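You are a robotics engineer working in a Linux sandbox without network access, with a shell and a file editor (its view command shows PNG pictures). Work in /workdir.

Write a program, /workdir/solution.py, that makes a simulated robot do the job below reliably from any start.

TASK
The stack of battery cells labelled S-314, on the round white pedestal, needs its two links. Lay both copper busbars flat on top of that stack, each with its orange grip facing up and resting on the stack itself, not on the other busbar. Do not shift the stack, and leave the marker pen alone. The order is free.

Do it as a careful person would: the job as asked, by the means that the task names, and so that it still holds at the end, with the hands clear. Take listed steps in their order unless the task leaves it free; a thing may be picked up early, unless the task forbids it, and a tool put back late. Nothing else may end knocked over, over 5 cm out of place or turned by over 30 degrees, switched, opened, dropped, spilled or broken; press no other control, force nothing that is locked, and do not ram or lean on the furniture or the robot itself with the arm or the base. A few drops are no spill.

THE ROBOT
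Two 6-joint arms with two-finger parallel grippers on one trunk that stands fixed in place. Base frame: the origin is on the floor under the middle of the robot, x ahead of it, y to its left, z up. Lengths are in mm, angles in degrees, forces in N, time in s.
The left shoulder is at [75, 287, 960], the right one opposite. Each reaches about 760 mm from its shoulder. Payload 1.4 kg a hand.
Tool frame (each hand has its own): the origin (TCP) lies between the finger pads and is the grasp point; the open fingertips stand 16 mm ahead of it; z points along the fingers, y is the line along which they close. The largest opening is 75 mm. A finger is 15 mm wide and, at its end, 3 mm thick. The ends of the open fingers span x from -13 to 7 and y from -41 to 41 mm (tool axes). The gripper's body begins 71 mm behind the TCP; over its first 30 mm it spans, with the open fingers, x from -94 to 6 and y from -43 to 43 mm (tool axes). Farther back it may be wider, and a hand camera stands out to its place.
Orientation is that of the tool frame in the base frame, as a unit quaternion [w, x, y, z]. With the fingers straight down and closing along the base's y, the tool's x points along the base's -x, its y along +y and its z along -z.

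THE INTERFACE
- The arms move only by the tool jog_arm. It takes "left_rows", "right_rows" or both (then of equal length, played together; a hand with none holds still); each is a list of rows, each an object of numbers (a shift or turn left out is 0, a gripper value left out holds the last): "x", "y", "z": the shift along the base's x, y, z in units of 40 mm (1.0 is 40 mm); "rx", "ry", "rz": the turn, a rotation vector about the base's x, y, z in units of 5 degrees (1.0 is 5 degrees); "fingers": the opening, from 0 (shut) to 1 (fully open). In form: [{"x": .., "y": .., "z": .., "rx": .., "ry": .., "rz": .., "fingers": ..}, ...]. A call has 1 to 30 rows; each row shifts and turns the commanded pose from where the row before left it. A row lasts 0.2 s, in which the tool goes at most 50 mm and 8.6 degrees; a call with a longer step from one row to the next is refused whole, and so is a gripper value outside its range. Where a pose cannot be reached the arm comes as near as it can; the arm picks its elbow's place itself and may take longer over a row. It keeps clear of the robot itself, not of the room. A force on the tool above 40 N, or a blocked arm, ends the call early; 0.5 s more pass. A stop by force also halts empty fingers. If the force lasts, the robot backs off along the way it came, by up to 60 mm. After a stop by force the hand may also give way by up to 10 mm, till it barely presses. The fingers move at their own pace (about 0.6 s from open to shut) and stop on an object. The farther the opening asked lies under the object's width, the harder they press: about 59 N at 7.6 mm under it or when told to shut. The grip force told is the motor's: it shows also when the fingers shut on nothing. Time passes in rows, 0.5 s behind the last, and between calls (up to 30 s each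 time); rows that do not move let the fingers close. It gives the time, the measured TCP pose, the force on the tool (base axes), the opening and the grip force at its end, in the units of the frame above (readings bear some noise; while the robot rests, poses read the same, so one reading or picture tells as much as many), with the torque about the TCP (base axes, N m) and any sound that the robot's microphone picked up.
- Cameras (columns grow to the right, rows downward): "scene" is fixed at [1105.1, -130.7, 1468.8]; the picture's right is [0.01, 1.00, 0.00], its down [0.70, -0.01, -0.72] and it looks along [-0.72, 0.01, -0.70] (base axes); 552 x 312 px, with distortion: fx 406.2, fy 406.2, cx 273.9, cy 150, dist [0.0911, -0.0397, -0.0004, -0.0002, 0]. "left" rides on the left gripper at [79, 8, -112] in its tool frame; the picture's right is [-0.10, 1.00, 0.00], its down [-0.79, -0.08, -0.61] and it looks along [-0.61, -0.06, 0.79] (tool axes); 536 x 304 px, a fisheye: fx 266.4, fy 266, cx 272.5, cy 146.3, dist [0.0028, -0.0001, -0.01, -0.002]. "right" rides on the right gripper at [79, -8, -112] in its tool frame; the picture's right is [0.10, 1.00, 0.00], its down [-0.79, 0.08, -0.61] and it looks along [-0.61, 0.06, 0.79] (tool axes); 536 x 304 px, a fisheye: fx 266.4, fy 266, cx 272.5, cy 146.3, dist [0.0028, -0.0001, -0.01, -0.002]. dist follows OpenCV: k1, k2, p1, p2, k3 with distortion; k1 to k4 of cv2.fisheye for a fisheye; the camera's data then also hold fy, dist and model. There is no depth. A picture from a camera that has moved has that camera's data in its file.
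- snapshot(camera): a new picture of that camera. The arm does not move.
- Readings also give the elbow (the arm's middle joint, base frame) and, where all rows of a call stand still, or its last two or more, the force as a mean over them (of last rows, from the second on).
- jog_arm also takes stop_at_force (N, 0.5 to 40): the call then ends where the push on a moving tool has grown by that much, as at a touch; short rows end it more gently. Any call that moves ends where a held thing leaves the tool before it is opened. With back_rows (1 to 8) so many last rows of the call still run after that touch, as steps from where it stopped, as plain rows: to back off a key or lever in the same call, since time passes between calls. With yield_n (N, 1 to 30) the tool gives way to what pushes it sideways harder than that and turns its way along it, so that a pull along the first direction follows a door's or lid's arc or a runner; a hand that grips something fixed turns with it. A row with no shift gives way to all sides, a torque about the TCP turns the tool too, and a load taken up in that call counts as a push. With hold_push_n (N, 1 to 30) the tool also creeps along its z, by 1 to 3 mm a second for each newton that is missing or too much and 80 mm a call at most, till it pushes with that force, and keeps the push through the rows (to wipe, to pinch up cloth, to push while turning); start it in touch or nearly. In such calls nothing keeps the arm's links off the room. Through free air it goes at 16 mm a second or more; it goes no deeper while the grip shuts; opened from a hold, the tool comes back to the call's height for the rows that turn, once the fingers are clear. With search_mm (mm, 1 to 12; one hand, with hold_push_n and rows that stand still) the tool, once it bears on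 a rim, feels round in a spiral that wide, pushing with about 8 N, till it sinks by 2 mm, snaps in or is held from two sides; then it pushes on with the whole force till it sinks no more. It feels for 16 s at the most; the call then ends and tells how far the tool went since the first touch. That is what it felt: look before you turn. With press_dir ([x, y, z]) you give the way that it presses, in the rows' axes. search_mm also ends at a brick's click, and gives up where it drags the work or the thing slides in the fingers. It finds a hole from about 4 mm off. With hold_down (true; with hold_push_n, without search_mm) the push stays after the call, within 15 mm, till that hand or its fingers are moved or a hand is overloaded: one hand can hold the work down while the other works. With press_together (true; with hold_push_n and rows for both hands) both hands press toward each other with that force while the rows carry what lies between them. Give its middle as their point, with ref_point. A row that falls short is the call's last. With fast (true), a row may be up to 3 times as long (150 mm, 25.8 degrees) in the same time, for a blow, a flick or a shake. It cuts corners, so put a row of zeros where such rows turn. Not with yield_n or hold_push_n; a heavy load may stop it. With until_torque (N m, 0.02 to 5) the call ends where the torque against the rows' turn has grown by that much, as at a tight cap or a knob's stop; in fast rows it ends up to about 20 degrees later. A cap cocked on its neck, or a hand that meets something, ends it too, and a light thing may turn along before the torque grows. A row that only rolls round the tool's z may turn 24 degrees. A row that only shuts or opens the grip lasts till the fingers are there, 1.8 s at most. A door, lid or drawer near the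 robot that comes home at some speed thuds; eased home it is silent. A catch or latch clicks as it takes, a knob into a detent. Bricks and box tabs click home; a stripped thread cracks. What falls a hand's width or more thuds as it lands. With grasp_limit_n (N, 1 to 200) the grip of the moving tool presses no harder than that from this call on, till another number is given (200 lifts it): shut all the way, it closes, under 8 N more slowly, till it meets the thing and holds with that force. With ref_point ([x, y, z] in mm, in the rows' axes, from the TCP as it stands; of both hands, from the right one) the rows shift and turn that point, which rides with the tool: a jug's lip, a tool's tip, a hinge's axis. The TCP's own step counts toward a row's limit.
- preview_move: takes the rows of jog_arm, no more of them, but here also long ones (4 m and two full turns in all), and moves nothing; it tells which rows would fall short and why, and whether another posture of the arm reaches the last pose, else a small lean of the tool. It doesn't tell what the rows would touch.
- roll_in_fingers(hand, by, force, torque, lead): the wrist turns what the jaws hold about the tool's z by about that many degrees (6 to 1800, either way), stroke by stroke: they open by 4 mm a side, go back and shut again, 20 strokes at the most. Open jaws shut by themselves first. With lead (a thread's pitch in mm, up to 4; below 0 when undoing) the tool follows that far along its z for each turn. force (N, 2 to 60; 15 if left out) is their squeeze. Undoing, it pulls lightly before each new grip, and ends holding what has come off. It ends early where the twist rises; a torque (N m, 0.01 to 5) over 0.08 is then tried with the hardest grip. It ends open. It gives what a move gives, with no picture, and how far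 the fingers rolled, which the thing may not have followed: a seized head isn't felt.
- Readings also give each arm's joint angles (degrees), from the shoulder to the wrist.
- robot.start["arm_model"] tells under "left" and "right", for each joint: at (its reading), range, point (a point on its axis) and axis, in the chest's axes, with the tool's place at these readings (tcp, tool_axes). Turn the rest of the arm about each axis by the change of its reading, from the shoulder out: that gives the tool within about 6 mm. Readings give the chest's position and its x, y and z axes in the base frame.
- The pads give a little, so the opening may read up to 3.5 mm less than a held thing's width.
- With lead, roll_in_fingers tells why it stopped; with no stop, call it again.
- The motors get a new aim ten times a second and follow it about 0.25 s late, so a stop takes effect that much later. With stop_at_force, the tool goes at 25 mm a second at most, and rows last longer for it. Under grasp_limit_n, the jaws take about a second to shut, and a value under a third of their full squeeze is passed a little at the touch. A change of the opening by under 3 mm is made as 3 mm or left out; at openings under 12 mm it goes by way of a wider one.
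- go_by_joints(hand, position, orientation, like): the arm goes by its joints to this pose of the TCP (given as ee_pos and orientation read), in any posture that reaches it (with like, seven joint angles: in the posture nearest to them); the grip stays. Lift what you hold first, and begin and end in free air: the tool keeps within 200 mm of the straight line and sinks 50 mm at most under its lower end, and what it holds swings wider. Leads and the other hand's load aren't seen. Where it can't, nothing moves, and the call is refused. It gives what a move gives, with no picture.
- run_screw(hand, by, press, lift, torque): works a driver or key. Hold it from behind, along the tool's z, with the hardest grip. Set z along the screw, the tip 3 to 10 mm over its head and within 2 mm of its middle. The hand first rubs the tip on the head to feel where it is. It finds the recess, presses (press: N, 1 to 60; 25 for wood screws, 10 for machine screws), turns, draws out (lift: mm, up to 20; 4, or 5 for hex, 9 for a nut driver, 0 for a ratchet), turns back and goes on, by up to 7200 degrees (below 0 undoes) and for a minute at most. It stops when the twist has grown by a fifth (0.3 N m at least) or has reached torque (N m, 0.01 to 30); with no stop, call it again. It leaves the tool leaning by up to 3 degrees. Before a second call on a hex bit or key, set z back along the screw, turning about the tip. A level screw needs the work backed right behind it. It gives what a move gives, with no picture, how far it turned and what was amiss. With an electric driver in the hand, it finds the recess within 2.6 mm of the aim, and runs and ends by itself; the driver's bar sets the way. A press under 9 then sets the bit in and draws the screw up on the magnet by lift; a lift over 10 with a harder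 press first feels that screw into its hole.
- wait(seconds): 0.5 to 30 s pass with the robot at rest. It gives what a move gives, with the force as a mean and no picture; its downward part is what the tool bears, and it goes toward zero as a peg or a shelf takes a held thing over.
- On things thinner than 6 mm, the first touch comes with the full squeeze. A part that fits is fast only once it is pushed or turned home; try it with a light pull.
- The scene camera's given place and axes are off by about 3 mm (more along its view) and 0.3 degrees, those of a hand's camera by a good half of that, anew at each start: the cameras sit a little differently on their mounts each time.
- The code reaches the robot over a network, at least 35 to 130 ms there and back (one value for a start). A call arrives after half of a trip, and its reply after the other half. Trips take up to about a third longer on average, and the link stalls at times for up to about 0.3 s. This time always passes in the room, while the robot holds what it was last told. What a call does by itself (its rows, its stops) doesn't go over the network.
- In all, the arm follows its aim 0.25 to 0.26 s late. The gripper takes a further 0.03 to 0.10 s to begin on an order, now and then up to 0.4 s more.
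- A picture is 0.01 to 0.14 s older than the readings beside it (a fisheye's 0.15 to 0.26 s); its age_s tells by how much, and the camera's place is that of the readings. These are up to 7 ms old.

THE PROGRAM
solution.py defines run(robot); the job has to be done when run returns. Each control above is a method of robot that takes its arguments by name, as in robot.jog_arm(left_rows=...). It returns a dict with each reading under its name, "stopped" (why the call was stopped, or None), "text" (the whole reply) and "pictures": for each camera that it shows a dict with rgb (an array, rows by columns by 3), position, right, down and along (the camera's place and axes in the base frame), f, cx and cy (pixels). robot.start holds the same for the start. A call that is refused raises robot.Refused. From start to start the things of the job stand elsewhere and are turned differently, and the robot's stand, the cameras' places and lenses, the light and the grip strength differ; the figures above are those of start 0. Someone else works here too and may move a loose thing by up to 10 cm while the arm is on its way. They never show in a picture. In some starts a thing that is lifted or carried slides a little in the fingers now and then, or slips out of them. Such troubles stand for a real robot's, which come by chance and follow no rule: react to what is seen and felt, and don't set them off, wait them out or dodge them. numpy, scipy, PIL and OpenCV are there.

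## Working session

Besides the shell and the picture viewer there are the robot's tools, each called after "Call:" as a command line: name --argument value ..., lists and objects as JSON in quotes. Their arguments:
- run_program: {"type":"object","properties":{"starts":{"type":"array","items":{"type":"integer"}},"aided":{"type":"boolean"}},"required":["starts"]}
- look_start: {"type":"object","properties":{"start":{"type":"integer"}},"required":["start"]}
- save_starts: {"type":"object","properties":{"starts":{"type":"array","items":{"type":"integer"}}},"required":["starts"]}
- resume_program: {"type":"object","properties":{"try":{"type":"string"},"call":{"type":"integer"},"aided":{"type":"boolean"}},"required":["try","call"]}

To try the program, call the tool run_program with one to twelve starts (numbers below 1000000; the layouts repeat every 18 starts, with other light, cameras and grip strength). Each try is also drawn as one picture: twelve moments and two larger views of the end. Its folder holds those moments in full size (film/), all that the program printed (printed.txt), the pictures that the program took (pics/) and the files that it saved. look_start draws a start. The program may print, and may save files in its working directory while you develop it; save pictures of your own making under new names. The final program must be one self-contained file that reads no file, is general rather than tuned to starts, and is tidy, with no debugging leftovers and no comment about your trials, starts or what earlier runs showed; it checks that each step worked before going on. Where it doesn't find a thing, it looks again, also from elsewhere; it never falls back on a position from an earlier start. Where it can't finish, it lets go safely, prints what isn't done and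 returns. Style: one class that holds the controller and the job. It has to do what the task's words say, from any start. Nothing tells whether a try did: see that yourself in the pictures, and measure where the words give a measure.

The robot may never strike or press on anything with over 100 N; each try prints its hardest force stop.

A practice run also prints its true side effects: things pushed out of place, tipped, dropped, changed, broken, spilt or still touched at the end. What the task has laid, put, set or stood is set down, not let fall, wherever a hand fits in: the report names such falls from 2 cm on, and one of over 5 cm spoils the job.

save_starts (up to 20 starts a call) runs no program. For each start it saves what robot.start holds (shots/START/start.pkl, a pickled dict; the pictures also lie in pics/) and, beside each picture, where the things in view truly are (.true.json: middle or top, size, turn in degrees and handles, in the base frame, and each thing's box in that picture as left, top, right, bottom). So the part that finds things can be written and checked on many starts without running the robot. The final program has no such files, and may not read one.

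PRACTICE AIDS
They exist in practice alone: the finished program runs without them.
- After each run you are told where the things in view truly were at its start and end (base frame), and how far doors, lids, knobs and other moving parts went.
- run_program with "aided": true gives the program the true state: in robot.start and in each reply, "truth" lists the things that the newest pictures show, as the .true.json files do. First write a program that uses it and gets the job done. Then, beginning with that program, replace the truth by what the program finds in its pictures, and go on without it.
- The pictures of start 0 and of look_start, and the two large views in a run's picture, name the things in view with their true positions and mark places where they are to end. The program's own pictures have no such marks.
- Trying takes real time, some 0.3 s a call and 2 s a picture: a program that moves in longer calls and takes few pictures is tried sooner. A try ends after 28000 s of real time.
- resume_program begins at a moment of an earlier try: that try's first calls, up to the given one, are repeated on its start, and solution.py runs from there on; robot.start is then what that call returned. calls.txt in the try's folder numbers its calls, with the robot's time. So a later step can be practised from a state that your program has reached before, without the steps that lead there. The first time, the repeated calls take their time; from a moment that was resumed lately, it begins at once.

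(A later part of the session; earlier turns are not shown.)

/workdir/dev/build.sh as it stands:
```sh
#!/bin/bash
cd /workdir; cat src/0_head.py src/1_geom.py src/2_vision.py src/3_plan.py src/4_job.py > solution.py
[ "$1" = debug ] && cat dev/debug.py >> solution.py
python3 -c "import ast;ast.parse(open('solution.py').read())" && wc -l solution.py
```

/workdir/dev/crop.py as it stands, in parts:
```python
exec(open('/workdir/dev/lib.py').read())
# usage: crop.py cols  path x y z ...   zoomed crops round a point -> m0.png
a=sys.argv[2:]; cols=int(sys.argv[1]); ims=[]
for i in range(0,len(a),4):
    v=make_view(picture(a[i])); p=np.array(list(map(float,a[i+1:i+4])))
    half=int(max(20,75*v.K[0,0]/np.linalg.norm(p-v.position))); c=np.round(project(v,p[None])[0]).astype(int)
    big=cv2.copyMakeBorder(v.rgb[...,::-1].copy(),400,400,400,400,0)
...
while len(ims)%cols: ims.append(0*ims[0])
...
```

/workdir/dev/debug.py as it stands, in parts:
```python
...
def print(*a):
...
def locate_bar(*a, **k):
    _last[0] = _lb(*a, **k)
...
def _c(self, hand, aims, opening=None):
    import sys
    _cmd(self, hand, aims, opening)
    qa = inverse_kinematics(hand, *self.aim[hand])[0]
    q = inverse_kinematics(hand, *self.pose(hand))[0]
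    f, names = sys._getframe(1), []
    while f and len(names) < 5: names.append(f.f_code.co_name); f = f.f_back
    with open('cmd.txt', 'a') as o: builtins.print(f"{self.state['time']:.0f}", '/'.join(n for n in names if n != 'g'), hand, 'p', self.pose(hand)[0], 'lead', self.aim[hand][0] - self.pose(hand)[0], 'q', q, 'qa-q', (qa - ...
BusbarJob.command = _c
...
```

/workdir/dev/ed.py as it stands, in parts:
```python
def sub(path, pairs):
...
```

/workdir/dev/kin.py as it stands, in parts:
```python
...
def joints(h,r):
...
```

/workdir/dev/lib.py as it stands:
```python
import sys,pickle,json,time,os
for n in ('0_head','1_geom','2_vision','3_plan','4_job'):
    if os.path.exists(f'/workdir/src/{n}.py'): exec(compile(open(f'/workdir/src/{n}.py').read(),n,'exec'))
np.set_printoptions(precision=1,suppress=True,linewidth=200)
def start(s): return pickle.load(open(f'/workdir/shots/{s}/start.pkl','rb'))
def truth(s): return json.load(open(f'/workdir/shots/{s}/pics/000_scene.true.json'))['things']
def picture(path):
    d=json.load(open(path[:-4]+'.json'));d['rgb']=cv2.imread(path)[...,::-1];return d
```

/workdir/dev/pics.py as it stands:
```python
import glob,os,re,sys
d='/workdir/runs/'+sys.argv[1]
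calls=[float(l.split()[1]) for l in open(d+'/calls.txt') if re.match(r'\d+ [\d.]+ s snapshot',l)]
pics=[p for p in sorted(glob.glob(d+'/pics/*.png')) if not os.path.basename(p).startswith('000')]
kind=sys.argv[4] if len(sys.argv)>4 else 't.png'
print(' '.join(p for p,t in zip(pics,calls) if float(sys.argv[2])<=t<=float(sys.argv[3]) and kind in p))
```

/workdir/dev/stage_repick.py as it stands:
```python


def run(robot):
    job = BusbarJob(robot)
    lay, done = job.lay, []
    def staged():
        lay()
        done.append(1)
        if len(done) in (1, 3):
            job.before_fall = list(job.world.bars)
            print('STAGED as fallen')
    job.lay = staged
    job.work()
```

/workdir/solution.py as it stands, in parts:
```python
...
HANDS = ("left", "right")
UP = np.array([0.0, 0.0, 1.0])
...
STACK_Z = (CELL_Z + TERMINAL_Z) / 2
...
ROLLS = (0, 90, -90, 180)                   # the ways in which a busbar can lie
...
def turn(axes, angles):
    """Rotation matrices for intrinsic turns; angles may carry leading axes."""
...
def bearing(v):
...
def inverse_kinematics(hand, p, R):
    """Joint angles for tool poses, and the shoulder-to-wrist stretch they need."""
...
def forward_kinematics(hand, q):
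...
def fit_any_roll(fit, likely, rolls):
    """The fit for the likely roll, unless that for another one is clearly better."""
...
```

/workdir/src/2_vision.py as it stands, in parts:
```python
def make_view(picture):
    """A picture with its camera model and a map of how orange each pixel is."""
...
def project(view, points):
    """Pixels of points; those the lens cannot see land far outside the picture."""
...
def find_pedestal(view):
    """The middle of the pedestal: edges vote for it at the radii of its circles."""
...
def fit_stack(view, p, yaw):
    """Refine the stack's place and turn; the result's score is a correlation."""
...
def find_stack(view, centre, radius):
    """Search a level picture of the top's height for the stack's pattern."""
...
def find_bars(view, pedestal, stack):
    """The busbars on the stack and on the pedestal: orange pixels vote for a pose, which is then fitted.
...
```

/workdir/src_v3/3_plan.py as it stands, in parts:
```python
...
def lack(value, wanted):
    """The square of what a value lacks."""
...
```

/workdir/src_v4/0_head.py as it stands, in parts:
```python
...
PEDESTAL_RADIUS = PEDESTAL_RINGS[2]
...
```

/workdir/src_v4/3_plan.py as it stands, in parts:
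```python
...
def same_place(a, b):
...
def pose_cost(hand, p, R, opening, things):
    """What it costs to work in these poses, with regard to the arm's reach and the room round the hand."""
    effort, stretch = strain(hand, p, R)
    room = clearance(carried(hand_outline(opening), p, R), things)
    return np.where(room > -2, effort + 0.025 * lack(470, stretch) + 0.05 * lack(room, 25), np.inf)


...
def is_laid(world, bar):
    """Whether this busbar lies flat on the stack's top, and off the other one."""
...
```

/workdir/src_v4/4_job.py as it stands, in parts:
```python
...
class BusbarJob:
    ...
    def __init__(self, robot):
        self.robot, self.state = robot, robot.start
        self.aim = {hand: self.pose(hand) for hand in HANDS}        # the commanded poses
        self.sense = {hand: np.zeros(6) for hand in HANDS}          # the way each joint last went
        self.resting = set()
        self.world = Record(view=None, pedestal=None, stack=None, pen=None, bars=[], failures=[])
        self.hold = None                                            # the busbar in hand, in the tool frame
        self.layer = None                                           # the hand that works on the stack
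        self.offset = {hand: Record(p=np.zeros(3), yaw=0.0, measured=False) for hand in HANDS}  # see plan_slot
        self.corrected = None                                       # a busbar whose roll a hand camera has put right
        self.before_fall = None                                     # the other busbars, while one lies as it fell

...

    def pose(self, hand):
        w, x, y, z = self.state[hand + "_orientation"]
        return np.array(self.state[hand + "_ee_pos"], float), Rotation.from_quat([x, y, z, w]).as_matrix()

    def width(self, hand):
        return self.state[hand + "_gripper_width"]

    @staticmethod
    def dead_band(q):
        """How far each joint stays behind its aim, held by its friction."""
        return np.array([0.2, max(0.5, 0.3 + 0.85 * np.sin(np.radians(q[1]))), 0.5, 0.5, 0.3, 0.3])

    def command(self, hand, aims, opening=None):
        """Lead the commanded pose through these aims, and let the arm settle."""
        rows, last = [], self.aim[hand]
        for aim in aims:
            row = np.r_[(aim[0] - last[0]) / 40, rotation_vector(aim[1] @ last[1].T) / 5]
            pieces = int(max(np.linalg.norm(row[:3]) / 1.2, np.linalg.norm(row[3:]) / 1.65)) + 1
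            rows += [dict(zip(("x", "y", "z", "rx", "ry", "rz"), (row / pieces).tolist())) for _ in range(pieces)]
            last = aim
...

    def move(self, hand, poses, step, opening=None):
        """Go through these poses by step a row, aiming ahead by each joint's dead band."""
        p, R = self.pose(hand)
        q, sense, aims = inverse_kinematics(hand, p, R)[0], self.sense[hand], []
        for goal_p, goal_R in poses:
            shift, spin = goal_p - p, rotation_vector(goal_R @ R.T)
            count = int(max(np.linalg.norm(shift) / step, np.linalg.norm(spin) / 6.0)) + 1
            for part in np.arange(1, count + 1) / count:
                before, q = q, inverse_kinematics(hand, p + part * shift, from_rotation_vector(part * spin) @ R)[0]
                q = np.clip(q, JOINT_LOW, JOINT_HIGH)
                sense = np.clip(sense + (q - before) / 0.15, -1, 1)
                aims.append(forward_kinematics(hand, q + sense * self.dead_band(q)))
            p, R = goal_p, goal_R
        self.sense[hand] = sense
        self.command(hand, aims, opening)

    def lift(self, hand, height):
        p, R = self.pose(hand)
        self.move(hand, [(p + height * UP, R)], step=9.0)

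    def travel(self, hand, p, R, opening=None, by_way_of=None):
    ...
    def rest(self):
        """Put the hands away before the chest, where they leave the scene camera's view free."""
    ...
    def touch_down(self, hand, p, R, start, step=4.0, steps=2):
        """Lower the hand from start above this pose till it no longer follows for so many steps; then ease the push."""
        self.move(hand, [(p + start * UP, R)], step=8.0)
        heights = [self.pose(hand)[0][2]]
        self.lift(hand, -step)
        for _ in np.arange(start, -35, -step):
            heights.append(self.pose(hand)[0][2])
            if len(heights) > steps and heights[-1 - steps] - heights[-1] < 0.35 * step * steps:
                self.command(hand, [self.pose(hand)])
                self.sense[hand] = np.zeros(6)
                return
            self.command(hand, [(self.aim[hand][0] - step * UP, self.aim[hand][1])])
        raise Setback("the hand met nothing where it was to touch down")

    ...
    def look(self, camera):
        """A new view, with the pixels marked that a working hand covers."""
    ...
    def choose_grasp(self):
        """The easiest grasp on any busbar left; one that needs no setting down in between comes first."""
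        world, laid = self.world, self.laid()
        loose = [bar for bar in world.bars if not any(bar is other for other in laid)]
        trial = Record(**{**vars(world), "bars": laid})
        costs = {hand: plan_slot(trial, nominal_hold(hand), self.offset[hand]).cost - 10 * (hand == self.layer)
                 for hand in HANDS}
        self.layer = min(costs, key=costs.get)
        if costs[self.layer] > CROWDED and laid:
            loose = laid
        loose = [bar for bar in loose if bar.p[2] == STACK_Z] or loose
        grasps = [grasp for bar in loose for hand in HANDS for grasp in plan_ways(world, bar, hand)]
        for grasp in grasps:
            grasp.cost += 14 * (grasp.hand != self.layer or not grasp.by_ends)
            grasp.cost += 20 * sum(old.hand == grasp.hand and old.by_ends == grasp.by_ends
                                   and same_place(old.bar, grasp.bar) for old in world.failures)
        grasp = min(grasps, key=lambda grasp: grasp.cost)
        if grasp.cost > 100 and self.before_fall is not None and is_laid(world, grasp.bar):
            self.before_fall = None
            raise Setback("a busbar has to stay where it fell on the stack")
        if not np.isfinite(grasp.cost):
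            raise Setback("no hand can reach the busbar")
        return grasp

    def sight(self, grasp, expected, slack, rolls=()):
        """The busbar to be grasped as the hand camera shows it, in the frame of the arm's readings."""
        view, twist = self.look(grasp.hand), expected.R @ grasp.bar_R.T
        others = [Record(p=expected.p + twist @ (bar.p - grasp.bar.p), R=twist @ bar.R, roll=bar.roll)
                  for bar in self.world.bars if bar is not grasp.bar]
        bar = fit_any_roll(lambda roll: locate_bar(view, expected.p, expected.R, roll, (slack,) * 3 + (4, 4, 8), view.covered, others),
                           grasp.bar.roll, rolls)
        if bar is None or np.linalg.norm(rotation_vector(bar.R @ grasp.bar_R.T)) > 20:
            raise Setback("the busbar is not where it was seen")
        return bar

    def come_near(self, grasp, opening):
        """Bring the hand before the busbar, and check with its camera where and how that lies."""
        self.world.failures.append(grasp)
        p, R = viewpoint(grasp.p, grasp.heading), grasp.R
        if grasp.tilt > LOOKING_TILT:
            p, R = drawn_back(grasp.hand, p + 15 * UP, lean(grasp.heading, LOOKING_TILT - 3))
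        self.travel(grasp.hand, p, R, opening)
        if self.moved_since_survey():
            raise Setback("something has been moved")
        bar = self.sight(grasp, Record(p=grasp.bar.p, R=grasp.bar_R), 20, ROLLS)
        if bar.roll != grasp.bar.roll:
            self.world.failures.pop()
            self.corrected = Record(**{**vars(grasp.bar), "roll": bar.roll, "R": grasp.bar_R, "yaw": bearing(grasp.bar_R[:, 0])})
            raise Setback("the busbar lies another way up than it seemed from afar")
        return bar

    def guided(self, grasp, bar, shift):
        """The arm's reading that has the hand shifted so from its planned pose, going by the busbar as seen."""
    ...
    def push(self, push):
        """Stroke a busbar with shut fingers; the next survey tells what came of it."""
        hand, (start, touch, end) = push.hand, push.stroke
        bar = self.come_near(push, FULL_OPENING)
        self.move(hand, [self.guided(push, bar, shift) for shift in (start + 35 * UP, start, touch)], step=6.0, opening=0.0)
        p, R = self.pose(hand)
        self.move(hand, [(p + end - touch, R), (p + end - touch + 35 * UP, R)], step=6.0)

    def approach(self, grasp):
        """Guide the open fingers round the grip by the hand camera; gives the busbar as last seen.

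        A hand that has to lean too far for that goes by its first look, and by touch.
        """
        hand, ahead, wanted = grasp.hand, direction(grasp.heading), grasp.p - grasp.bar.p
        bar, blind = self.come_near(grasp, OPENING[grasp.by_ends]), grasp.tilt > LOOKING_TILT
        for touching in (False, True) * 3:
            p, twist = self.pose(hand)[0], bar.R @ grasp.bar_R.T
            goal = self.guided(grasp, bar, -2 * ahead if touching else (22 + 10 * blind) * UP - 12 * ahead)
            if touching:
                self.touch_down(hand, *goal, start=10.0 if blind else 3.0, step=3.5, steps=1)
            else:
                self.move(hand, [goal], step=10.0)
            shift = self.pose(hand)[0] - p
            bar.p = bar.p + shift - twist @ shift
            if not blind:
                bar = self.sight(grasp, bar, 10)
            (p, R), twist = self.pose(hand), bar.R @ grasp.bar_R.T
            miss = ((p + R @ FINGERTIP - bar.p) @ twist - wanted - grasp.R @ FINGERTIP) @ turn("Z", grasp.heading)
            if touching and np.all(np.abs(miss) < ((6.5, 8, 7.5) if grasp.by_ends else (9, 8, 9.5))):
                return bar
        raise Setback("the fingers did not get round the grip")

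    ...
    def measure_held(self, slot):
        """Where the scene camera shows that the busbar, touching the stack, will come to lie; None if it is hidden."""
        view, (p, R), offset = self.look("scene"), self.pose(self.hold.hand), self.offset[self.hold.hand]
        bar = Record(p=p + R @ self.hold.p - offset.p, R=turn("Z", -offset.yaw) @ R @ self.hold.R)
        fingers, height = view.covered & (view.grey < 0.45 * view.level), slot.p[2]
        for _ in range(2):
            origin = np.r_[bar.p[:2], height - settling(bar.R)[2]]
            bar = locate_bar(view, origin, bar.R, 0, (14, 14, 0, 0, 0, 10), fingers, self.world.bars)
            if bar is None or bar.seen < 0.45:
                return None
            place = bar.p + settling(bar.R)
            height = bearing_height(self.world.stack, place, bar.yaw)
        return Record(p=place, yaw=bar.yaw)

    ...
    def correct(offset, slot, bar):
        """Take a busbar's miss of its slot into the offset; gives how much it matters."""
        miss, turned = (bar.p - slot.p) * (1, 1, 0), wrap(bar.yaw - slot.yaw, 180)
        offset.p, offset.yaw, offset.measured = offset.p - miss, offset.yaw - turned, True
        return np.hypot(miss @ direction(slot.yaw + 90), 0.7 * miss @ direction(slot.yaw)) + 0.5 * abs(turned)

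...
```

```bash
cd /workdir && cat > /tmp/e.py <<'EOF'
exec(open('/workdir/dev/ed.py').read())
sub('src/3_plan.py',[
('''0.025 * lack(470, stretch) + 0.05 * lack(room, 25), np.inf)''','''0.025 * lack(470, stretch) + 0.05 * lack(room, 25) + 0.5 * lack(room, 8), np.inf)'''),
])
sub('src/4_job.py',[
('''        self.resting = set()
''','''        self.bias = {hand: np.zeros(6) for hand in HANDS}           # how far each joint settles off its aim
        self.resting = set()
'''),
('''    @staticmethod
    def dead_band(q):
        """How far each joint stays behind its aim, held by its friction."""
        return np.array([0.2, max(0.5, 0.3 + 0.85 * np.sin(np.radians(q[1]))), 0.5, 0.5, 0.3, 0.3])
''','''    def joints(self, hand):
        return inverse_kinematics(hand, *self.pose(hand))[0]

    def aim_for(self, hand, q):
        """The pose to command so that the joints, held back by their friction, come to rest at q."""
        dead_band = np.array([0.2, max(0.5, 0.3 + 0.85 * np.sin(np.radians(q[1]))), 0.5, 0.5, 0.3, 0.3])
        return forward_kinematics(hand, q + self.bias[hand] + self.sense[hand] * dead_band)
'''),
('''    def move(self, hand, poses, step, opening=None):
        """Go through these poses by step a row, aiming ahead by each joint's dead band."""
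        p, R = self.pose(hand)
        q, sense, aims = inverse_kinematics(hand, p, R)[0], self.sense[hand], []
''','''    def move(self, hand, poses, step, opening=None, in_free_air=True):
        """Go through these poses by step a row; in free air, learn from where the joints come to rest."""
        (p, R), q, aims = self.pose(hand), self.joints(hand), []
'''),
('''                sense = np.clip(sense + (q - before) / 0.15, -1, 1)
                aims.append(forward_kinematics(hand, q + sense * self.dead_band(q)))
            p, R = goal_p, goal_R
        self.sense[hand] = sense
        self.command(hand, aims, opening)

    def lift(self, hand, height):
        p, R = self.pose(hand)
        self.move(hand, [(p + height * UP, R)], step=9.0)
''','''                self.sense[hand] = np.clip(self.sense[hand] + (q - before) / 0.15, -1, 1)
                aims.append(self.aim_for(hand, q))
            p, R = goal_p, goal_R
        self.command(hand, aims, opening)
        if in_free_air:
            short = np.clip(q - self.joints(hand), -1.5, 1.5) * (0, 1, 1, 1, 0, 0)
            self.bias[hand] = np.clip(self.bias[hand] + 0.35 * short, -1.5, 1.5)

    def lift(self, hand, height):
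        p, R = self.pose(hand)
        self.move(hand, [(p + height * UP, R)], step=9.0, in_free_air=height > 0)
'''),
('''        self.move(hand, [(p + start * UP, R)], step=8.0)
        heights''','''        self.move(hand, [(p + start * UP, R)], step=8.0, in_free_air=False)
        heights'''),
('''                self.command(hand, [self.pose(hand)])
                self.sense[hand] = np.zeros(6)
                return
''','''                self.sense[hand] = np.zeros(6)
                self.command(hand, [self.aim_for(hand, self.joints(hand))])
                return
'''),
('''        if grasp.cost > 100 and self.before_fall is not None and is_laid(world, grasp.bar):
''','''        awkward = grasp.cost > 100 or any(same_place(old.bar, grasp.bar) for old in world.failures)
        if awkward and self.before_fall is not None and is_laid(world, grasp.bar):
'''),
('''    def sight(self, grasp, expected, slack, rolls=()):
        """The busbar to be grasped as the hand camera shows it, in the frame of the arm's readings."""
        view, twist = self.look(grasp.hand), expected.R @ grasp.bar_R.T
        others = [Record(p=expected.p + twist @ (bar.p - grasp.bar.p), R=twist @ bar.R, roll=bar.roll)
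                  for bar in self.world.bars if bar is not grasp.bar]
        bar = fit_any_roll(lambda roll: locate_bar(view, expected.p, expected.R, roll, (slack,) * 3 + (4, 4, 8), view.covered, others),
                           grasp.bar.roll, rolls)
''','''    def sight(self, grasp, expected, slack, rolls=()):
        """The busbar to be grasped as the hand camera shows it, in the frame of the arm's readings."""
        view, others, beside = self.look(grasp.hand), [], []
        for bar in self.world.bars:
            p, R = (bar.p - grasp.bar.p) @ grasp.bar_R, grasp.bar_R.T @ bar.R
            if bar is not grasp.bar and bar.p[2] == grasp.bar.p[2] == STACK_Z:
                beside.append(Record(p=p, R=R, roll=bar.roll))
            elif bar is not grasp.bar:
                others.append(Record(p=expected.p + expected.R @ p, R=expected.R @ R, roll=bar.roll))
        bar = fit_any_roll(lambda roll: locate_bar(view, expected.p, expected.R, roll, slack, view.covered, others, beside),
                           grasp.bar.roll, rolls)
'''),
('''Record(p=grasp.bar.p, R=grasp.bar_R), 20, ROLLS)''','''Record(p=grasp.bar.p, R=grasp.bar_R), (20, 20, 20, 4, 4, 8), ROLLS)'''),
('''for shift in (start + 35 * UP, start, touch)], step=6.0, opening=0.0)''','''for shift in (start + 35 * UP, start, touch)],
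                  step=6.0, opening=0.0, in_free_air=False)'''),
('''        A hand that has to lean too far for that goes by its first look, and by touch.
''','''        A hand that has to lean too far for that goes by its first look, by its offset, and by touch.
'''),
('''        for touching in (False, True) * 3:
''','''        if blind and self.offset[hand].measured:
            p, yaw = self.pose(hand)[0], bearing(grasp.bar_R[:, 0])
            height = self.guided(grasp, bar, np.zeros(3))[0][2] - grasp.p[2]
            bar.R, bar.yaw = turn("Z", yaw - bar.yaw) @ bar.R, yaw
            bar.p = p + bar.R @ grasp.bar_R.T @ (grasp.bar.p + np.r_[self.offset[hand].p[:2], height] - p)
        for touching in (False, True) * 3:
'''),
('''                bar = self.sight(grasp, bar, 10)''','''                bar = self.sight(grasp, bar, (10, 10, 10, 0, 0, 8) if touching else (10, 10, 10, 4, 4, 8))'''),
('''bar.seen < 0.45:''','''bar.seen < 0.68:'''),
('''        offset.p, offset.yaw, offset.measured = offset.p - miss, offset.yaw - turned, True
''','''        gain = 0.65 if offset.measured else 1.0
        offset.p, offset.yaw, offset.measured = offset.p - gain * miss, offset.yaw - gain * turned, True
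'''),
])
sub('dev/debug.py',[("'qa-q', (qa - q)[1:4],","'qa-q', (qa - q)[1:4], 'bias', self.bias[hand][1:4],")])
EOF
python3 /tmp/e.py && dev/build.sh debug && cat dev/stage_repick.py >> solution.py
```

```text
1371 solution.py
```

Call:
run_program --starts '[77,96,139,140,141,62]' --aided true

```text
start 77: the program ran to its end; ended at 221 s after 149 calls; force stops 0; side effects: none; picture: runs/032_start77/film.png
truly, at the start (base frame, mm): copper busbar middle [670.0, 50.0, 777.0], turned 23.0 degrees; cell stack middle [786.0, -48.0, 818.0], turned -134.0 degrees; copper busbar middle [508.0, 44.0, 777.0], turned -121.0 degrees
truly, at the end (base frame, mm): copper busbar middle [744.0, -78.0, 873.0], turned -50.0 degrees; cell stack middle [786.0, -48.0, 818.0], turned -134.0 degrees; copper busbar middle [776.0, -56.0, 868.0], turned -53.0 degrees
Setback: the busbar is not where it was seen.
STAGED as fallen
Setback: a busbar has to stay where it fell on the stack.
Both busbars lie on the stack.

start 96: the program ran to its end; ended at 80 s after 57 calls; force stops 0; side effects: none; picture: runs/032_start96/film.png
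truly, at the start (base frame, mm): copper busbar middle [472.0, -37.0, 777.0], turned -2.0 degrees; cell stack middle [692.0, -27.0, 818.0], turned 27.0 degrees; copper busbar middle [537.0, 59.0, 777.0], turned 85.0 degrees
truly, at the end (base frame, mm): copper busbar middle [667.0, -41.0, 868.0], turned -64.0 degrees; cell stack middle [692.0, -27.0, 818.0], turned 27.0 degrees; copper busbar middle [704.0, -18.0, 868.0], turned 113.0 degrees
STAGED as fallen
Both busbars lie on the stack.

start 139: the program ran to its end; ended at 235 s after 172 calls; force stops 0; side effects: none; picture: runs/032_start139/film.png
truly, at the start (base frame, mm): copper busbar middle [552.0, -16.0, 777.0], turned -1.0 degrees; cell stack middle [781.0, -27.0, 818.0], turned 20.0 degrees; copper busbar middle [513.0, 144.0, 777.0], turned -105.0 degrees
truly, at the end (base frame, mm): copper busbar middle [730.0, -39.0, 873.0], turned -71.0 degrees; cell stack middle [781.0, -27.0, 818.0], turned 20.0 degrees; copper busbar middle [769.0, -34.0, 868.0], turned -72.0 degrees
STAGED as fallen
STAGED as fallen
Both busbars lie on the stack.

start 140: the program ran to its end; ended at 276 s after 195 calls; force stops 0; side effects: none; picture: runs/032_start140/film.png
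truly, at the start (base frame, mm): copper busbar middle [610.0, -61.0, 777.0], turned -125.0 degrees; cell stack middle [704.0, -149.0, 818.0], turned 54.0 degrees; copper busbar middle [550.0, 115.0, 777.0], turned 118.0 degrees
truly, at the end (base frame, mm): copper busbar middle [690.0, -164.0, 868.0], turned 136.0 degrees; cell stack middle [704.0, -149.0, 818.0], turned 54.0 degrees; copper busbar middle [712.0, -132.0, 868.0], turned 139.0 degrees
STAGED as fallen
Setback: stopped in row 5 (right hand): the held thing left the tool; the commanded pose i
Setback: stopped in row 5 (right hand): the held thing left the tool; the commanded pose i
STAGED as fallen
Both busbars lie on the stack.

start 141: the program ran to its end; ended at 202 s after 157 calls; force stops 0; side effects: none; picture: runs/032_start141/film.png
truly, at the start (base frame, mm): copper busbar middle [509.0, -71.0, 777.0], turned -100.0 degrees; cell stack middle [678.0, -141.0, 818.0], turned 126.0 degrees; copper busbar middle [445.0, 72.0, 777.0], turned 94.0 degrees
truly, at the end (base frame, mm): copper busbar middle [669.0, -130.0, 868.0], turned -143.0 degrees; cell stack middle [678.0, -141.0, 818.0], turned 126.0 degrees; copper busbar middle [643.0, -97.0, 873.0], turned 34.0 degrees
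STAGED as fallen
STAGED as fallen
Both busbars lie on the stack.

start 62: the program ran to its end; ended at 344 s after 208 calls; force stops 0; side effects: none; picture: runs/032_start62/film.png
truly, at the start (base frame, mm): copper busbar middle [537.0, -99.0, 777.0], turned -158.0 degrees; cell stack middle [760.0, -70.0, 818.0], turned -141.0 degrees; copper busbar middle [624.0, 116.0, 777.0], turned -135.0 degrees
truly, at the end (base frame, mm): copper busbar middle [751.0, -82.0, 868.0], turned -53.0 degrees; cell stack middle [760.0, -70.0, 818.0], turned -141.0 degrees; copper busbar middle [714.0, -99.0, 873.0], turned -50.0 degrees
Setback: stopped in row 5 (right hand): the held thing left the tool; the commanded pose i
STAGED as fallen
Setback: a busbar was not found.
Setback: a busbar was not found.
Setback: a busbar was not found.
Setback: a busbar was not found.
Setback: a busbar was not found.
Not done: 2 of the two busbars not seen lying on the stack (a busbar was not found).
```

```bash
cd /workdir && cut -c1-220 runs/032_start62/log.txt | tail -52
```

```text
43 check_hold [11.4  0.4 17. ] rot[-68.3   3.5 -59.8] w24.1 [531 -98 808 y-158 t1] [624 116 777 y-135 t0]
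46 check_hold [11.3  0.2 16.5] rot[-66.2   4.4 -60.4] w24.1 [557 -123 812 y-121 t3] [624 116 777 y-135 t0]
46 hover [ 564. -112.  770.] y60 tilt 49 cost 16 err [-2.4 -2.4 -1.5] [557 -123 812 y-121 t3] [624 116 777 y-135 t0]
54 touch_down err [ 7.8  0.3 -0.1] str401 [567 -120 777 y-120 t2] [624 116 777 y-135 t0]
56 let_go  [567 -120 777 y-120 t0] [624 116 777 y-135 t0]
62 survey stack [761.  -74.6] y-141 [ 568.7 -123.   770. ] y60 r0 m0.08 s1.03 | [625.1 111.3 770. ] y46 r0 m0.10 s1.03 [567 -120 777 y-120 t0] [624 116 777 y-135 t0]
62 choose_grasp right ends=True cost 7 head 330 tilt 45 layer right [567 -120 777 y-120 t0] [624 116 777 y-135 t0]
68 sight d[ 2.8  1.5 -1.8] E[ 1.5  3.8 -0.3] miss[-52.4  -1.9  42.2] r0 m0.05 str418 [567 -120 777 y-120 t0] [624 116 777 y-135 t0]
70 sight d[ 2.6  1.3 -0.7] E[1.8 4.  0.2] miss[-8.4  0.2 23.1] r0 m0.06 str440 [567 -120 777 y-120 t0] [624 116 777 y-135 t0]
74 touch_down err [ 2.2 -0.2  1.8] str436 [568 -120 777 y-120 t0] [624 116 777 y-135 t0]
74 sight d[3.2 1.4 0.4] E[1.8 4.  0.8] miss[ 1.2 -0.2  1.4] r0 m0.15 str437 [568 -120 777 y-120 t0] [624 116 777 y-135 t0]
77 check_hold [ 9.2 -1.2 18.7] rot[ 1.3 -2.  -1.5] w42.8 [567 -121 810 y-120 t1] [624 116 777 y-135 t0]
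84 check_hold [ 9.3 -0.9 17.7] rot[ 0.9 -2.3 -1.6] w42.8 [746 -85 897 y-51 t30] [624 116 777 y-135 t0]
84 hover [751.3 -82.4 861. ] y-51 tilt 74 cost 9 err [-2.8 -3.  -7.6] [746 -85 897 y-51 t30] [624 116 777 y-135 t0]
91 touch_down err [-1.2  0.5  5.3] str493 [749 -84 874 y-52 t31] [624 116 777 y-135 t0]
91 measure_held None [749 -84 874 y-52 t31] [624 116 777 y-135 t0]
93 let_go  [751 -82 868 y-53 t0] [624 116 777 y-135 t0]
101 survey stack [761.4 -74.4] y-141 [749.4 -87.4 863.5] y127 r0 m0.08 s1.08 mg12 way[ 13.1 -27.  -38.1] laid=True | [625.1 111.3 770. ] y46 r0 m0.10 s1.03 [751 -82 868 y-53 t0] [624 116 777 y-135 t0]
   correct 5.9 [-2. -5.] off [ 4.2  6.  10.3] 1.9 tilt 74.0
STAGED as fallen
101 survey stack [761.4 -74.4] y-141 [749.4 -87.3 863.5] y127 r0 m0.08 s1.08 mg12 way[ 13.1 -27.1 -38.1] laid=True | [625.1 111.3 770. ] y46 r0 m0.10 s1.03 [751 -82 868 y-53 t0] [624 116 777 y-135 t0]
101 choose_grasp left ends=True cost 16 head 316 tilt 45 layer right [751 -82 868 y-53 t0] [624 116 777 y-135 t0]
108 sight d[ 5.6 -0.2  4.9] E[ 3.4  3.6 -2.8] miss[-57.5  -6.6  31.1] r0 m0.05 str409 [751 -82 868 y-53 t0] [624 116 777 y-135 t0]
110 sight d[ 4.  -0.8  4. ] E[ 3.4  4.4 -3. ] miss[-10.7   0.3  23.8] r0 m0.04 str459 [751 -82 868 y-53 t0] [624 116 777 y-135 t0]
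113 touch_down err [ 0.9 -3.6  3.1] str463 [751 -82 868 y-53 t0] [624 116 777 y-135 t0]
113 sight d[ 2.8 -0.4  5.2] E[ 3.4  4.4 -2.5] miss[ 4.1 -1.9  3.1] r0 m0.05 str463 [751 -82 868 y-53 t0] [624 116 777 y-135 t0]
117 check_hold [12.2 -0.4 18.7] rot[ 2.8 -3.3 -2.1] w42.8 [751 -82 868 y-53 t0] [621 115 806 y-134 t1]
120 check_hold [11.9 -0.8 18.8] rot[ 2.6 -3.7 -2.1] w42.8 [751 -82 868 y-53 t0] [558 31 812 y-94 t2]
120 hover [564.  28. 770.] y264 tilt 42 cost 12 err [-2.7 -3.2 -0.7] [751 -82 868 y-53 t0] [558 31 812 y-94 t2]
126 touch_down err [-2.9 -4.4  1.7] str440 [751 -82 868 y-53 t0] [558 30 778 y-93 t1]
129 let_go  [751 -82 868 y-53 t0] [558 30 777 y-93 t0]
134 survey stack [761.4 -74.4] y-141 [749.4 -87.4 863.5] y127 r0 m0.08 s1.08 mg12 way[ 13.1 -27.  -38.1] laid=True | [559.6  26.1 770. ] y86 r0 m0.08 s1.01 [751 -82 868 y-53 t0] [558 30 777 y-93 t0]
134 choose_grasp right ends=True cost 4 head 356 tilt 45 layer right [751 -82 868 y-53 t0] [558 30 777 y-93 t0]
141 sight d[4.3 8.  0.1] E[1.9 4.4 1.1] miss[-56.9  -5.6  40.4] r0 m0.07 str436 [751 -82 868 y-53 t0] [558 30 777 y-93 t0]
143 sight d[4.5 5.7 1.2] E[2.2 4.6 1.5] miss[-9.5 -0.3 23.5] r0 m0.08 str475 [751 -82 868 y-53 t0] [558 30 777 y-93 t0]
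147 touch_down err [7.6 2.1 2.6] str477 [751 -82 868 y-53 t0] [559 31 777 y-92 t0]
147 sight d[5.  5.8 2.2] E[2.1 4.6 3.1] miss[7.1 1.2 2.9] r0 m0.16 str478 [751 -82 868 y-53 t0] [559 31 777 y-92 t0]
149 sight d[4.7 8.2 1.7] E[2.  4.6 2.8] miss[-15.2  -1.8  18.9] r0 m0.07 str470 [751 -82 868 y-53 t0] [559 31 777 y-92 t0]
153 touch_down err [ 5.2 -0.8  1.8] str477 [751 -82 868 y-53 t0] [560 31 777 y-91 t0]
153 sight d[5.9 6.2 2.8] E[2.  4.6 3.4] miss[3.6 0.2 2.1] r0 m0.16 str477 [751 -82 868 y-53 t0] [560 31 777 y-91 t0]
157 check_hold [11.4 -1.  17.7] rot[ 0.5 -2.  -2.8] w42.8 [751 -82 868 y-53 t0] [558 30 809 y-91 t0]
162 check_hold [11.7 -0.9 17.2] rot[ 1.  -3.1 -2.3] w42.8 [751 -82 868 y-53 t0] [709 -103 910 y-51 t23]
162 hover [ 711.7 -104.4  861. ] y-51 tilt 66 cost 11 err [-0.6 -2.7 -3.1] [751 -82 868 y-53 t0] [709 -103 910 y-51 t23]
169 touch_down err [ 1.5 -0.4  0.7] str481 [751 -82 868 y-53 t0] [712 -101 878 y-50 t24]
169 measure_held None [751 -82 868 y-53 t0] [712 -101 878 y-50 t24]
171 let_go  [751 -82 868 y-53 t0] [714 -99 873 y-50 t0]
Setback: a busbar was not found.
Setback: a busbar was not found.
Setback: a busbar was not found.
Setback: a busbar was not found.
Setback: a busbar was not found.
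Not done: 2 of the two busbars not seen lying on the stack (a busbar was not found).
```

View /workdir/runs/032_start62/film.png

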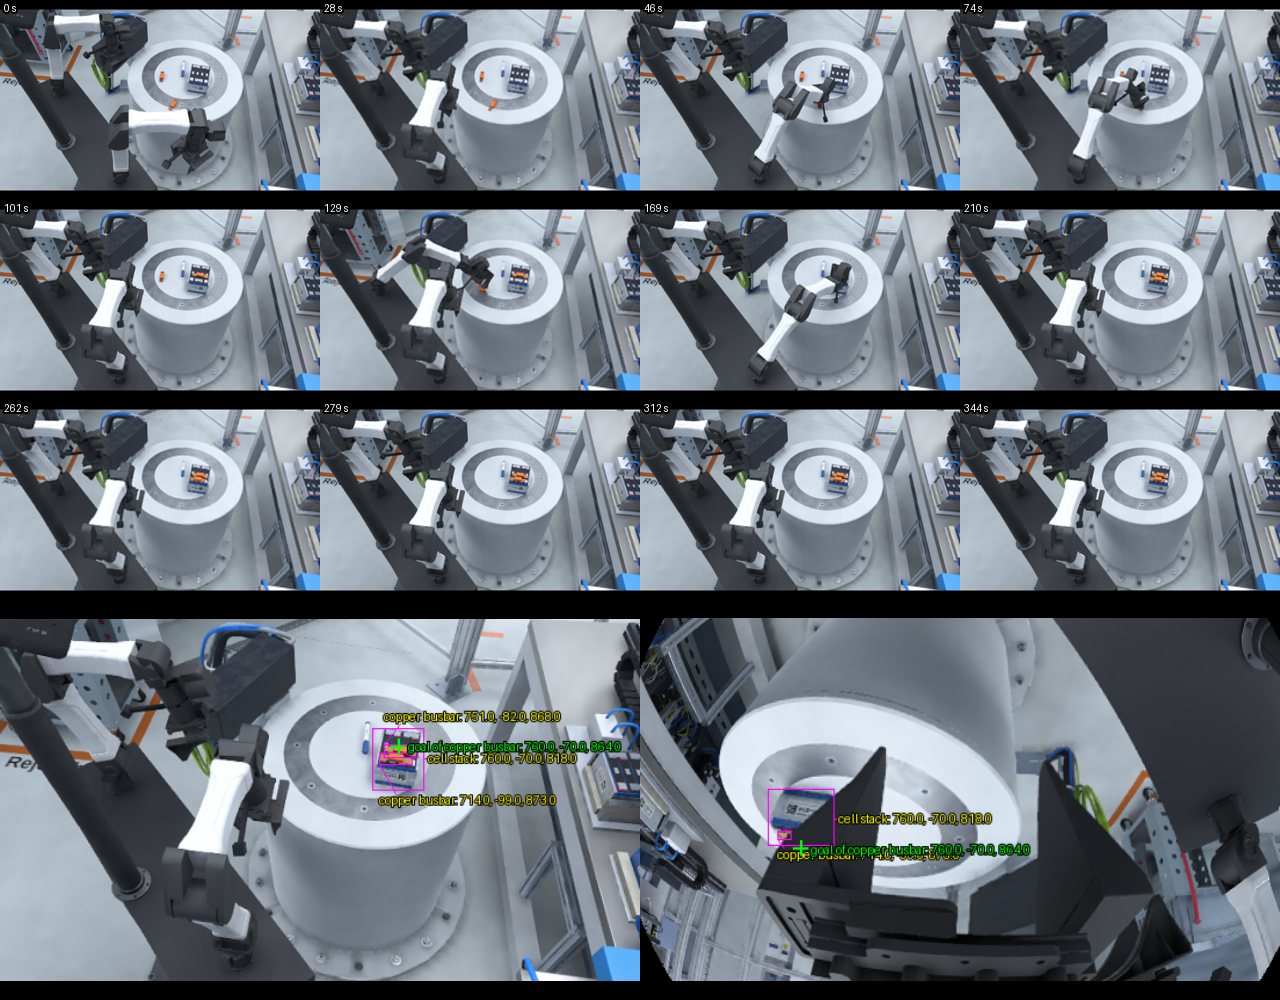

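```bash
cd /workdir && P=$(python3 dev/pics.py 032_start62 171 182 scene); echo $P; cat > /tmp/t.py <<EOF
exec(open('/workdir/dev/lib.py').read())
v=make_view(picture('$P'.split()[0]))
ped=find_pedestal(v); st=find_stack(v,ped,PEDESTAL_RADIUS-25); print(ped,st)
print(fit_stack(v,np.array([761.4,-74.4,STACK_Z]),-141))
for b in find_bars(v,ped,st): print(b.p,b.yaw,b.misfit,b.seen)
EOF
python3 /tmp/t.py; python3 dev/crop.py 1 $(echo $P | cut -d' ' -f1) 760 -74 863
```

```text
/workdir/runs/032_start62/pics/149_scene.png /workdir/runs/032_start62/pics/150_scene.png
[744.  28. 770.] namespace(p=array([760.8, -75. , 863.5]), yaw=np.float64(-140.85602925076154), score=0.8588713690319477)
namespace(p=array([760.9, -74.9, 863.5]), yaw=np.float64(-140.8273887361449), score=0.8589946398592463)
[732.  -94.2 863.5] -26.08742801978875 0.39308578 1.070091543633591
```

View /workdir/m0.png

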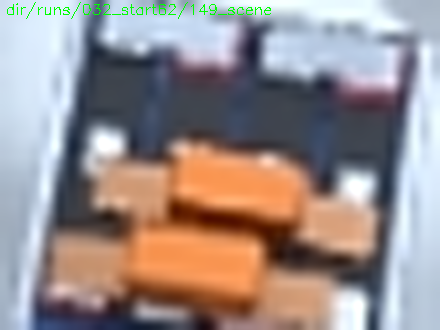

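```bash
cd /workdir && cat > /tmp/t.py <<EOF
exec(open('/workdir/dev/lib.py').read())
v=make_view(picture('/workdir/runs/032_start62/pics/149_scene.png'))
ped=find_pedestal(v); st=find_stack(v,ped,PEDESTAL_RADIUS-25)
fb=fit_bar
def fit_bar(view,p,R,roll,slack,hidden,others=(),beside=()):
    r=fb(view,p,R,roll,slack,hidden,others,beside)
    if roll==0: print(p,round(bearing(R[:,0])),len(others),'->',r and (r.p,round(r.yaw),round(float(r.misfit),2)))
    return r
find_bars(v,ped,st)
print(v.position)
im=cv2.resize(np.clip(v.orange*120,0,255).astype(np.uint8),None,fx=1,fy=1)
c=project(v,st.p[None])[0].astype(int); np.set_printoptions(linewidth=250); print((v.orange[c[1]-8:c[1]+16,c[0]-20:c[0]+18]*10).astype(int))
EOF
python3 /tmp/t.py; cat dev/t7.py dev/mkset.py
```

```text
[732.4 -91.1 863.5] 165 0 -> (array([731.3, -94. , 863.5]), 153, 0.41)
[733.  -85.8 863.5] 0 0 -> (array([732. , -94.2, 863.5]), -26, 0.39)
[737.6 -95.2 863.5] 60 0 -> (array([735.8, -93.1, 863.5]), 112, 0.41)
[746.6 -90.7 863.5] 120 0 -> (array([731.3, -94.1, 863.5]), 153, 0.41)
[732.4 -91.1 863.5] 165 0 -> (array([731.3, -94. , 863.5]), 153, 0.41)
[ -49.3 -717.9 1905.3]
[[  0   0   0   0   0   0  -1  -4  -2  -1  -1  -1  -2  -5  -4  -5  -3  -2  -3  -3  -2  -5  -6  -4  -1   0   0   0   0  -1  -1  -1   0  -1  -1   0   0  -3]
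 [  0   0   0   0   0   0  -2  -3  -1  -1  -1  -1  -3  -5  -5  -5  -3  -2  -2  -2  -3  -5  -5  -4  -3  -2  -2  -2  -1  -5  -6  -2  -1  -1   0   0   0  -3]
 [  0   0   0   0   0   0  -3  -3  -1   0  -1  -1  -3  -6  -4  -3  -2  -1  -1  -1  -3  -5  -5  -3  -1  -2  -1  -2  -3  -4  -7  -4  -3  -3  -2  -2  -2  -6]
 [  0   0   0   0   0   0  -4  -3  -1  -1  -1  -1  -3  -4  -4  -2  -1  -1  -1  -1  -3  -4  -5  -3  -1  -1  -1  -1  -2  -4  -5  -4  -3  -4  -4  -4  -4  -5]
 [  0   0   0   0   0  -1  -4  -3  -2  -2  -2  -2  -4  -4  -4  -2  -1  -1   0  -1  -3  -4  -4  -3  -1  -1  -1  -1  -3  -5  -5  -3  -1  -1  -2  -2  -4  -3]
 [  0   0   0   0   0  -2  -4  -1   0   0  -1  -3  -5  -5  -4  -1   0   0   0  -1  -3  -5  -4  -3  -1  -1  -1  -2  -4  -5  -4  -2  -1  -1  -1  -1  -4  -3]
 [  0   0   0   0   0  -3  -5   0   0   0   0  -3  -5  -5  -3   0   2   4   4   1  -1  -3  -3  -2   0  -1  -1  -1  -4  -6  -5  -2  -1  -1  -1  -1  -3  -1]
 [  0   0   0   0   0  -4  -4   0   1   1   1  -1  -3  -3   0   3   4   6   6   7   6   4   3   2   1   0   0   0  -4  -5  -5  -2  -1  -1  -1  -2  -4  -1]
 [  0   0   0   0   0  -4  -2   0   1   2   3   4   1   1   5   8   8   9   9   8   7   7   6   5   4   4   4   2  -3  -5  -4  -2  -2  -2  -2  -2  -4  -1]
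 [  0   0   0   0  -1  -4  -1   1   2   4   5   5   4   4   5   9  10  11  11  11  10  10   9   8   8   7   6   5   0  -3  -4   0   0   0   0  -3  -3   0]
 [  0   0   0   0  -2  -3  -1   2   4   5   6   6   6   6   7  10  10  11  11  11  11  11  11  11  10  10   9   7   4   0  -1   0   1   0   0  -4  -3   0]
 [  0   0   0   0  -2  -2   0   3   4   5   6   6   6   6   7  10   9   9  10  10  11  11  11  11  11  11  10   9   6   5   3   1   1   1   0  -3  -3   0]
 [  0   0   0   0  -2  -1   0   2   3   4   5   6   6   6   7  17  16  14  11   9   9   9   9   9  10  10  10  10   6   5   4   3   3   2   1  -1  -2   0]
 [  0   0   0   0  -2  -1   0   1   4   7   6   7   7   8   8  22  22  22  21  22  23  19  16  12  10   9   9   9   7   6   6   5   5   4   3   1   0   0]
 [  0   0   0   0   0   1   2   2   3   4   7   8   8  11  11  13  14  14  21  23  22  21  22  21  22  17  15   9   6   6   6   6   6   5   4   1   0   0]
 [  0   0   0   0   2   4   4   4   4   5   8   9   8  10  10  10  10  10  10  10  10  11  11  13  20  15  11   6   5   5   6   6   6   5   4   0   0   0]
 [  0   0   0   1   4   5   5   5   5   5   7  10  10  11  11  11  11  11  10  10  10  10   9   8  11  11   5   5   6   5   5   5   5   4   3   0   0   0]
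 [  0   0   0   2   5   6   6   6   6   6   8  10  11  11  11  11  11  11  11  11  11  11  10   9  11  11   4   1   3   4   6   7   5   4   2  -1   0   0]
 [  0   0   0   2   5   6   6   6   6   7   8  10  10  10  10  10  11  11  11  11  11  11  11  10   9   6   5   5   4   4   4   2   1   0   0  -1   0   0]
 [  0   0   0   1   4   5   5   5   5   6   8  11  11  11  11  10  10  10  10  10  10  10  10  10   8   6   5   5   5   4   3   1   0  -1  -3  -1   0   0]
 [  0   0  -1   0   2   3   3   4   4   5   6  11  12  12  13  14  14  13  12  12  11  11  10  10   8   6   6   6   6   5   3   1   0   0  -3  -2   0   0]
 [  0   0  -4  -2  -1   0   0   1   1   3   4   5   3   5   6   8   9  11  12  13  14  14  15   9   7   6   6   6   6   5   3   1   0   1  -1  -1   0   0]
 [  0  -1  -7  -9  -7  -7  -5  -4  -3  -6  -3  -1   0   1   1   1   2   4   7   7   8   8   9   6   5   5   5   5   5   5   3   1   0   0  -3  -1   0   0]
 [ -1  -2  -8  -9 -10 -10 -10 -10 -11 -11 -10 -10  -7  -5  -3  -2  -1  -2  -3   0   2   2   2   2   3   4   5   5   4   3   2   1   0   0  -4  -1   0   0]]
exec(open('/workdir/dev/lib.py').read())
S=json.load(open('/workdir/dev/set.json'));n=0;tt=0
for path,tr in S[int(sys.argv[1])::int(sys.argv[2])]:
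    if len(sys.argv)>3 and sys.argv[3] not in path: continue
    v=make_view(picture(path));ped=find_pedestal(v);st=find_stack(v,ped,330)
    if st is None: print(path,'NO STACK');continue
    t0=time.time();bars=find_bars(v,ped,st);tt+=time.time()-t0;n+=1
    o=f'{path[14:]} st{st.score:.2f} n={len(bars)}';bad=len(bars)!=2
    for b in tr:
        if bars:
            f=min(bars,key=lambda f:np.linalg.norm(f.p[:2]-b[:2]));d=f.p[:2]-b[:2];dy=wrap(f.yaw-b[3],180)
            o+=f' | {b} {d} {f.p[2]:.0f} {dy:.1f} r{f.roll} {f.misfit:.2f} {f.seen:.2f}'
            bad|=np.linalg.norm(d)>14 or abs(dy)>5 or f.misfit>.2
    if bad or len(sys.argv)>3: print(o)
print(n,tt/n)
import glob,re,json,os
out=[]
for d in sorted(glob.glob('/workdir/runs/*_start*')):
    if not os.path.exists(d+'/log.txt'): continue
    calls=[float(l.split()[1]) for l in open(d+'/calls.txt') if re.match(r'\d+ [\d.]+ s snapshot',l)]
    pics=[p for p in sorted(glob.glob(d+'/pics/*.png')) if not os.path.basename(p).startswith('000')]
    if len(pics)!=len(calls): print('skip',d,len(pics),len(calls)); continue
    for l in open(d+'/log.txt'):
        m=re.match(r'(\d+) survey',l)
        if not m: continue
        tr=re.findall(r'\[(-?\d+) (-?\d+) (-?\d+) y(-?\d+) t(\d+)\]',l)
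        if len(tr)!=2: continue
        t=int(m.group(1))
        c=[p for p,tt in zip(pics,calls) if 'scene' in p and t-1<tt<t+1.5]
        if c: out.append((c[0],[[int(x) for x in b] for b in tr]))
json.dump(out,open('/workdir/dev/set.json','w'));print(len(out))
```

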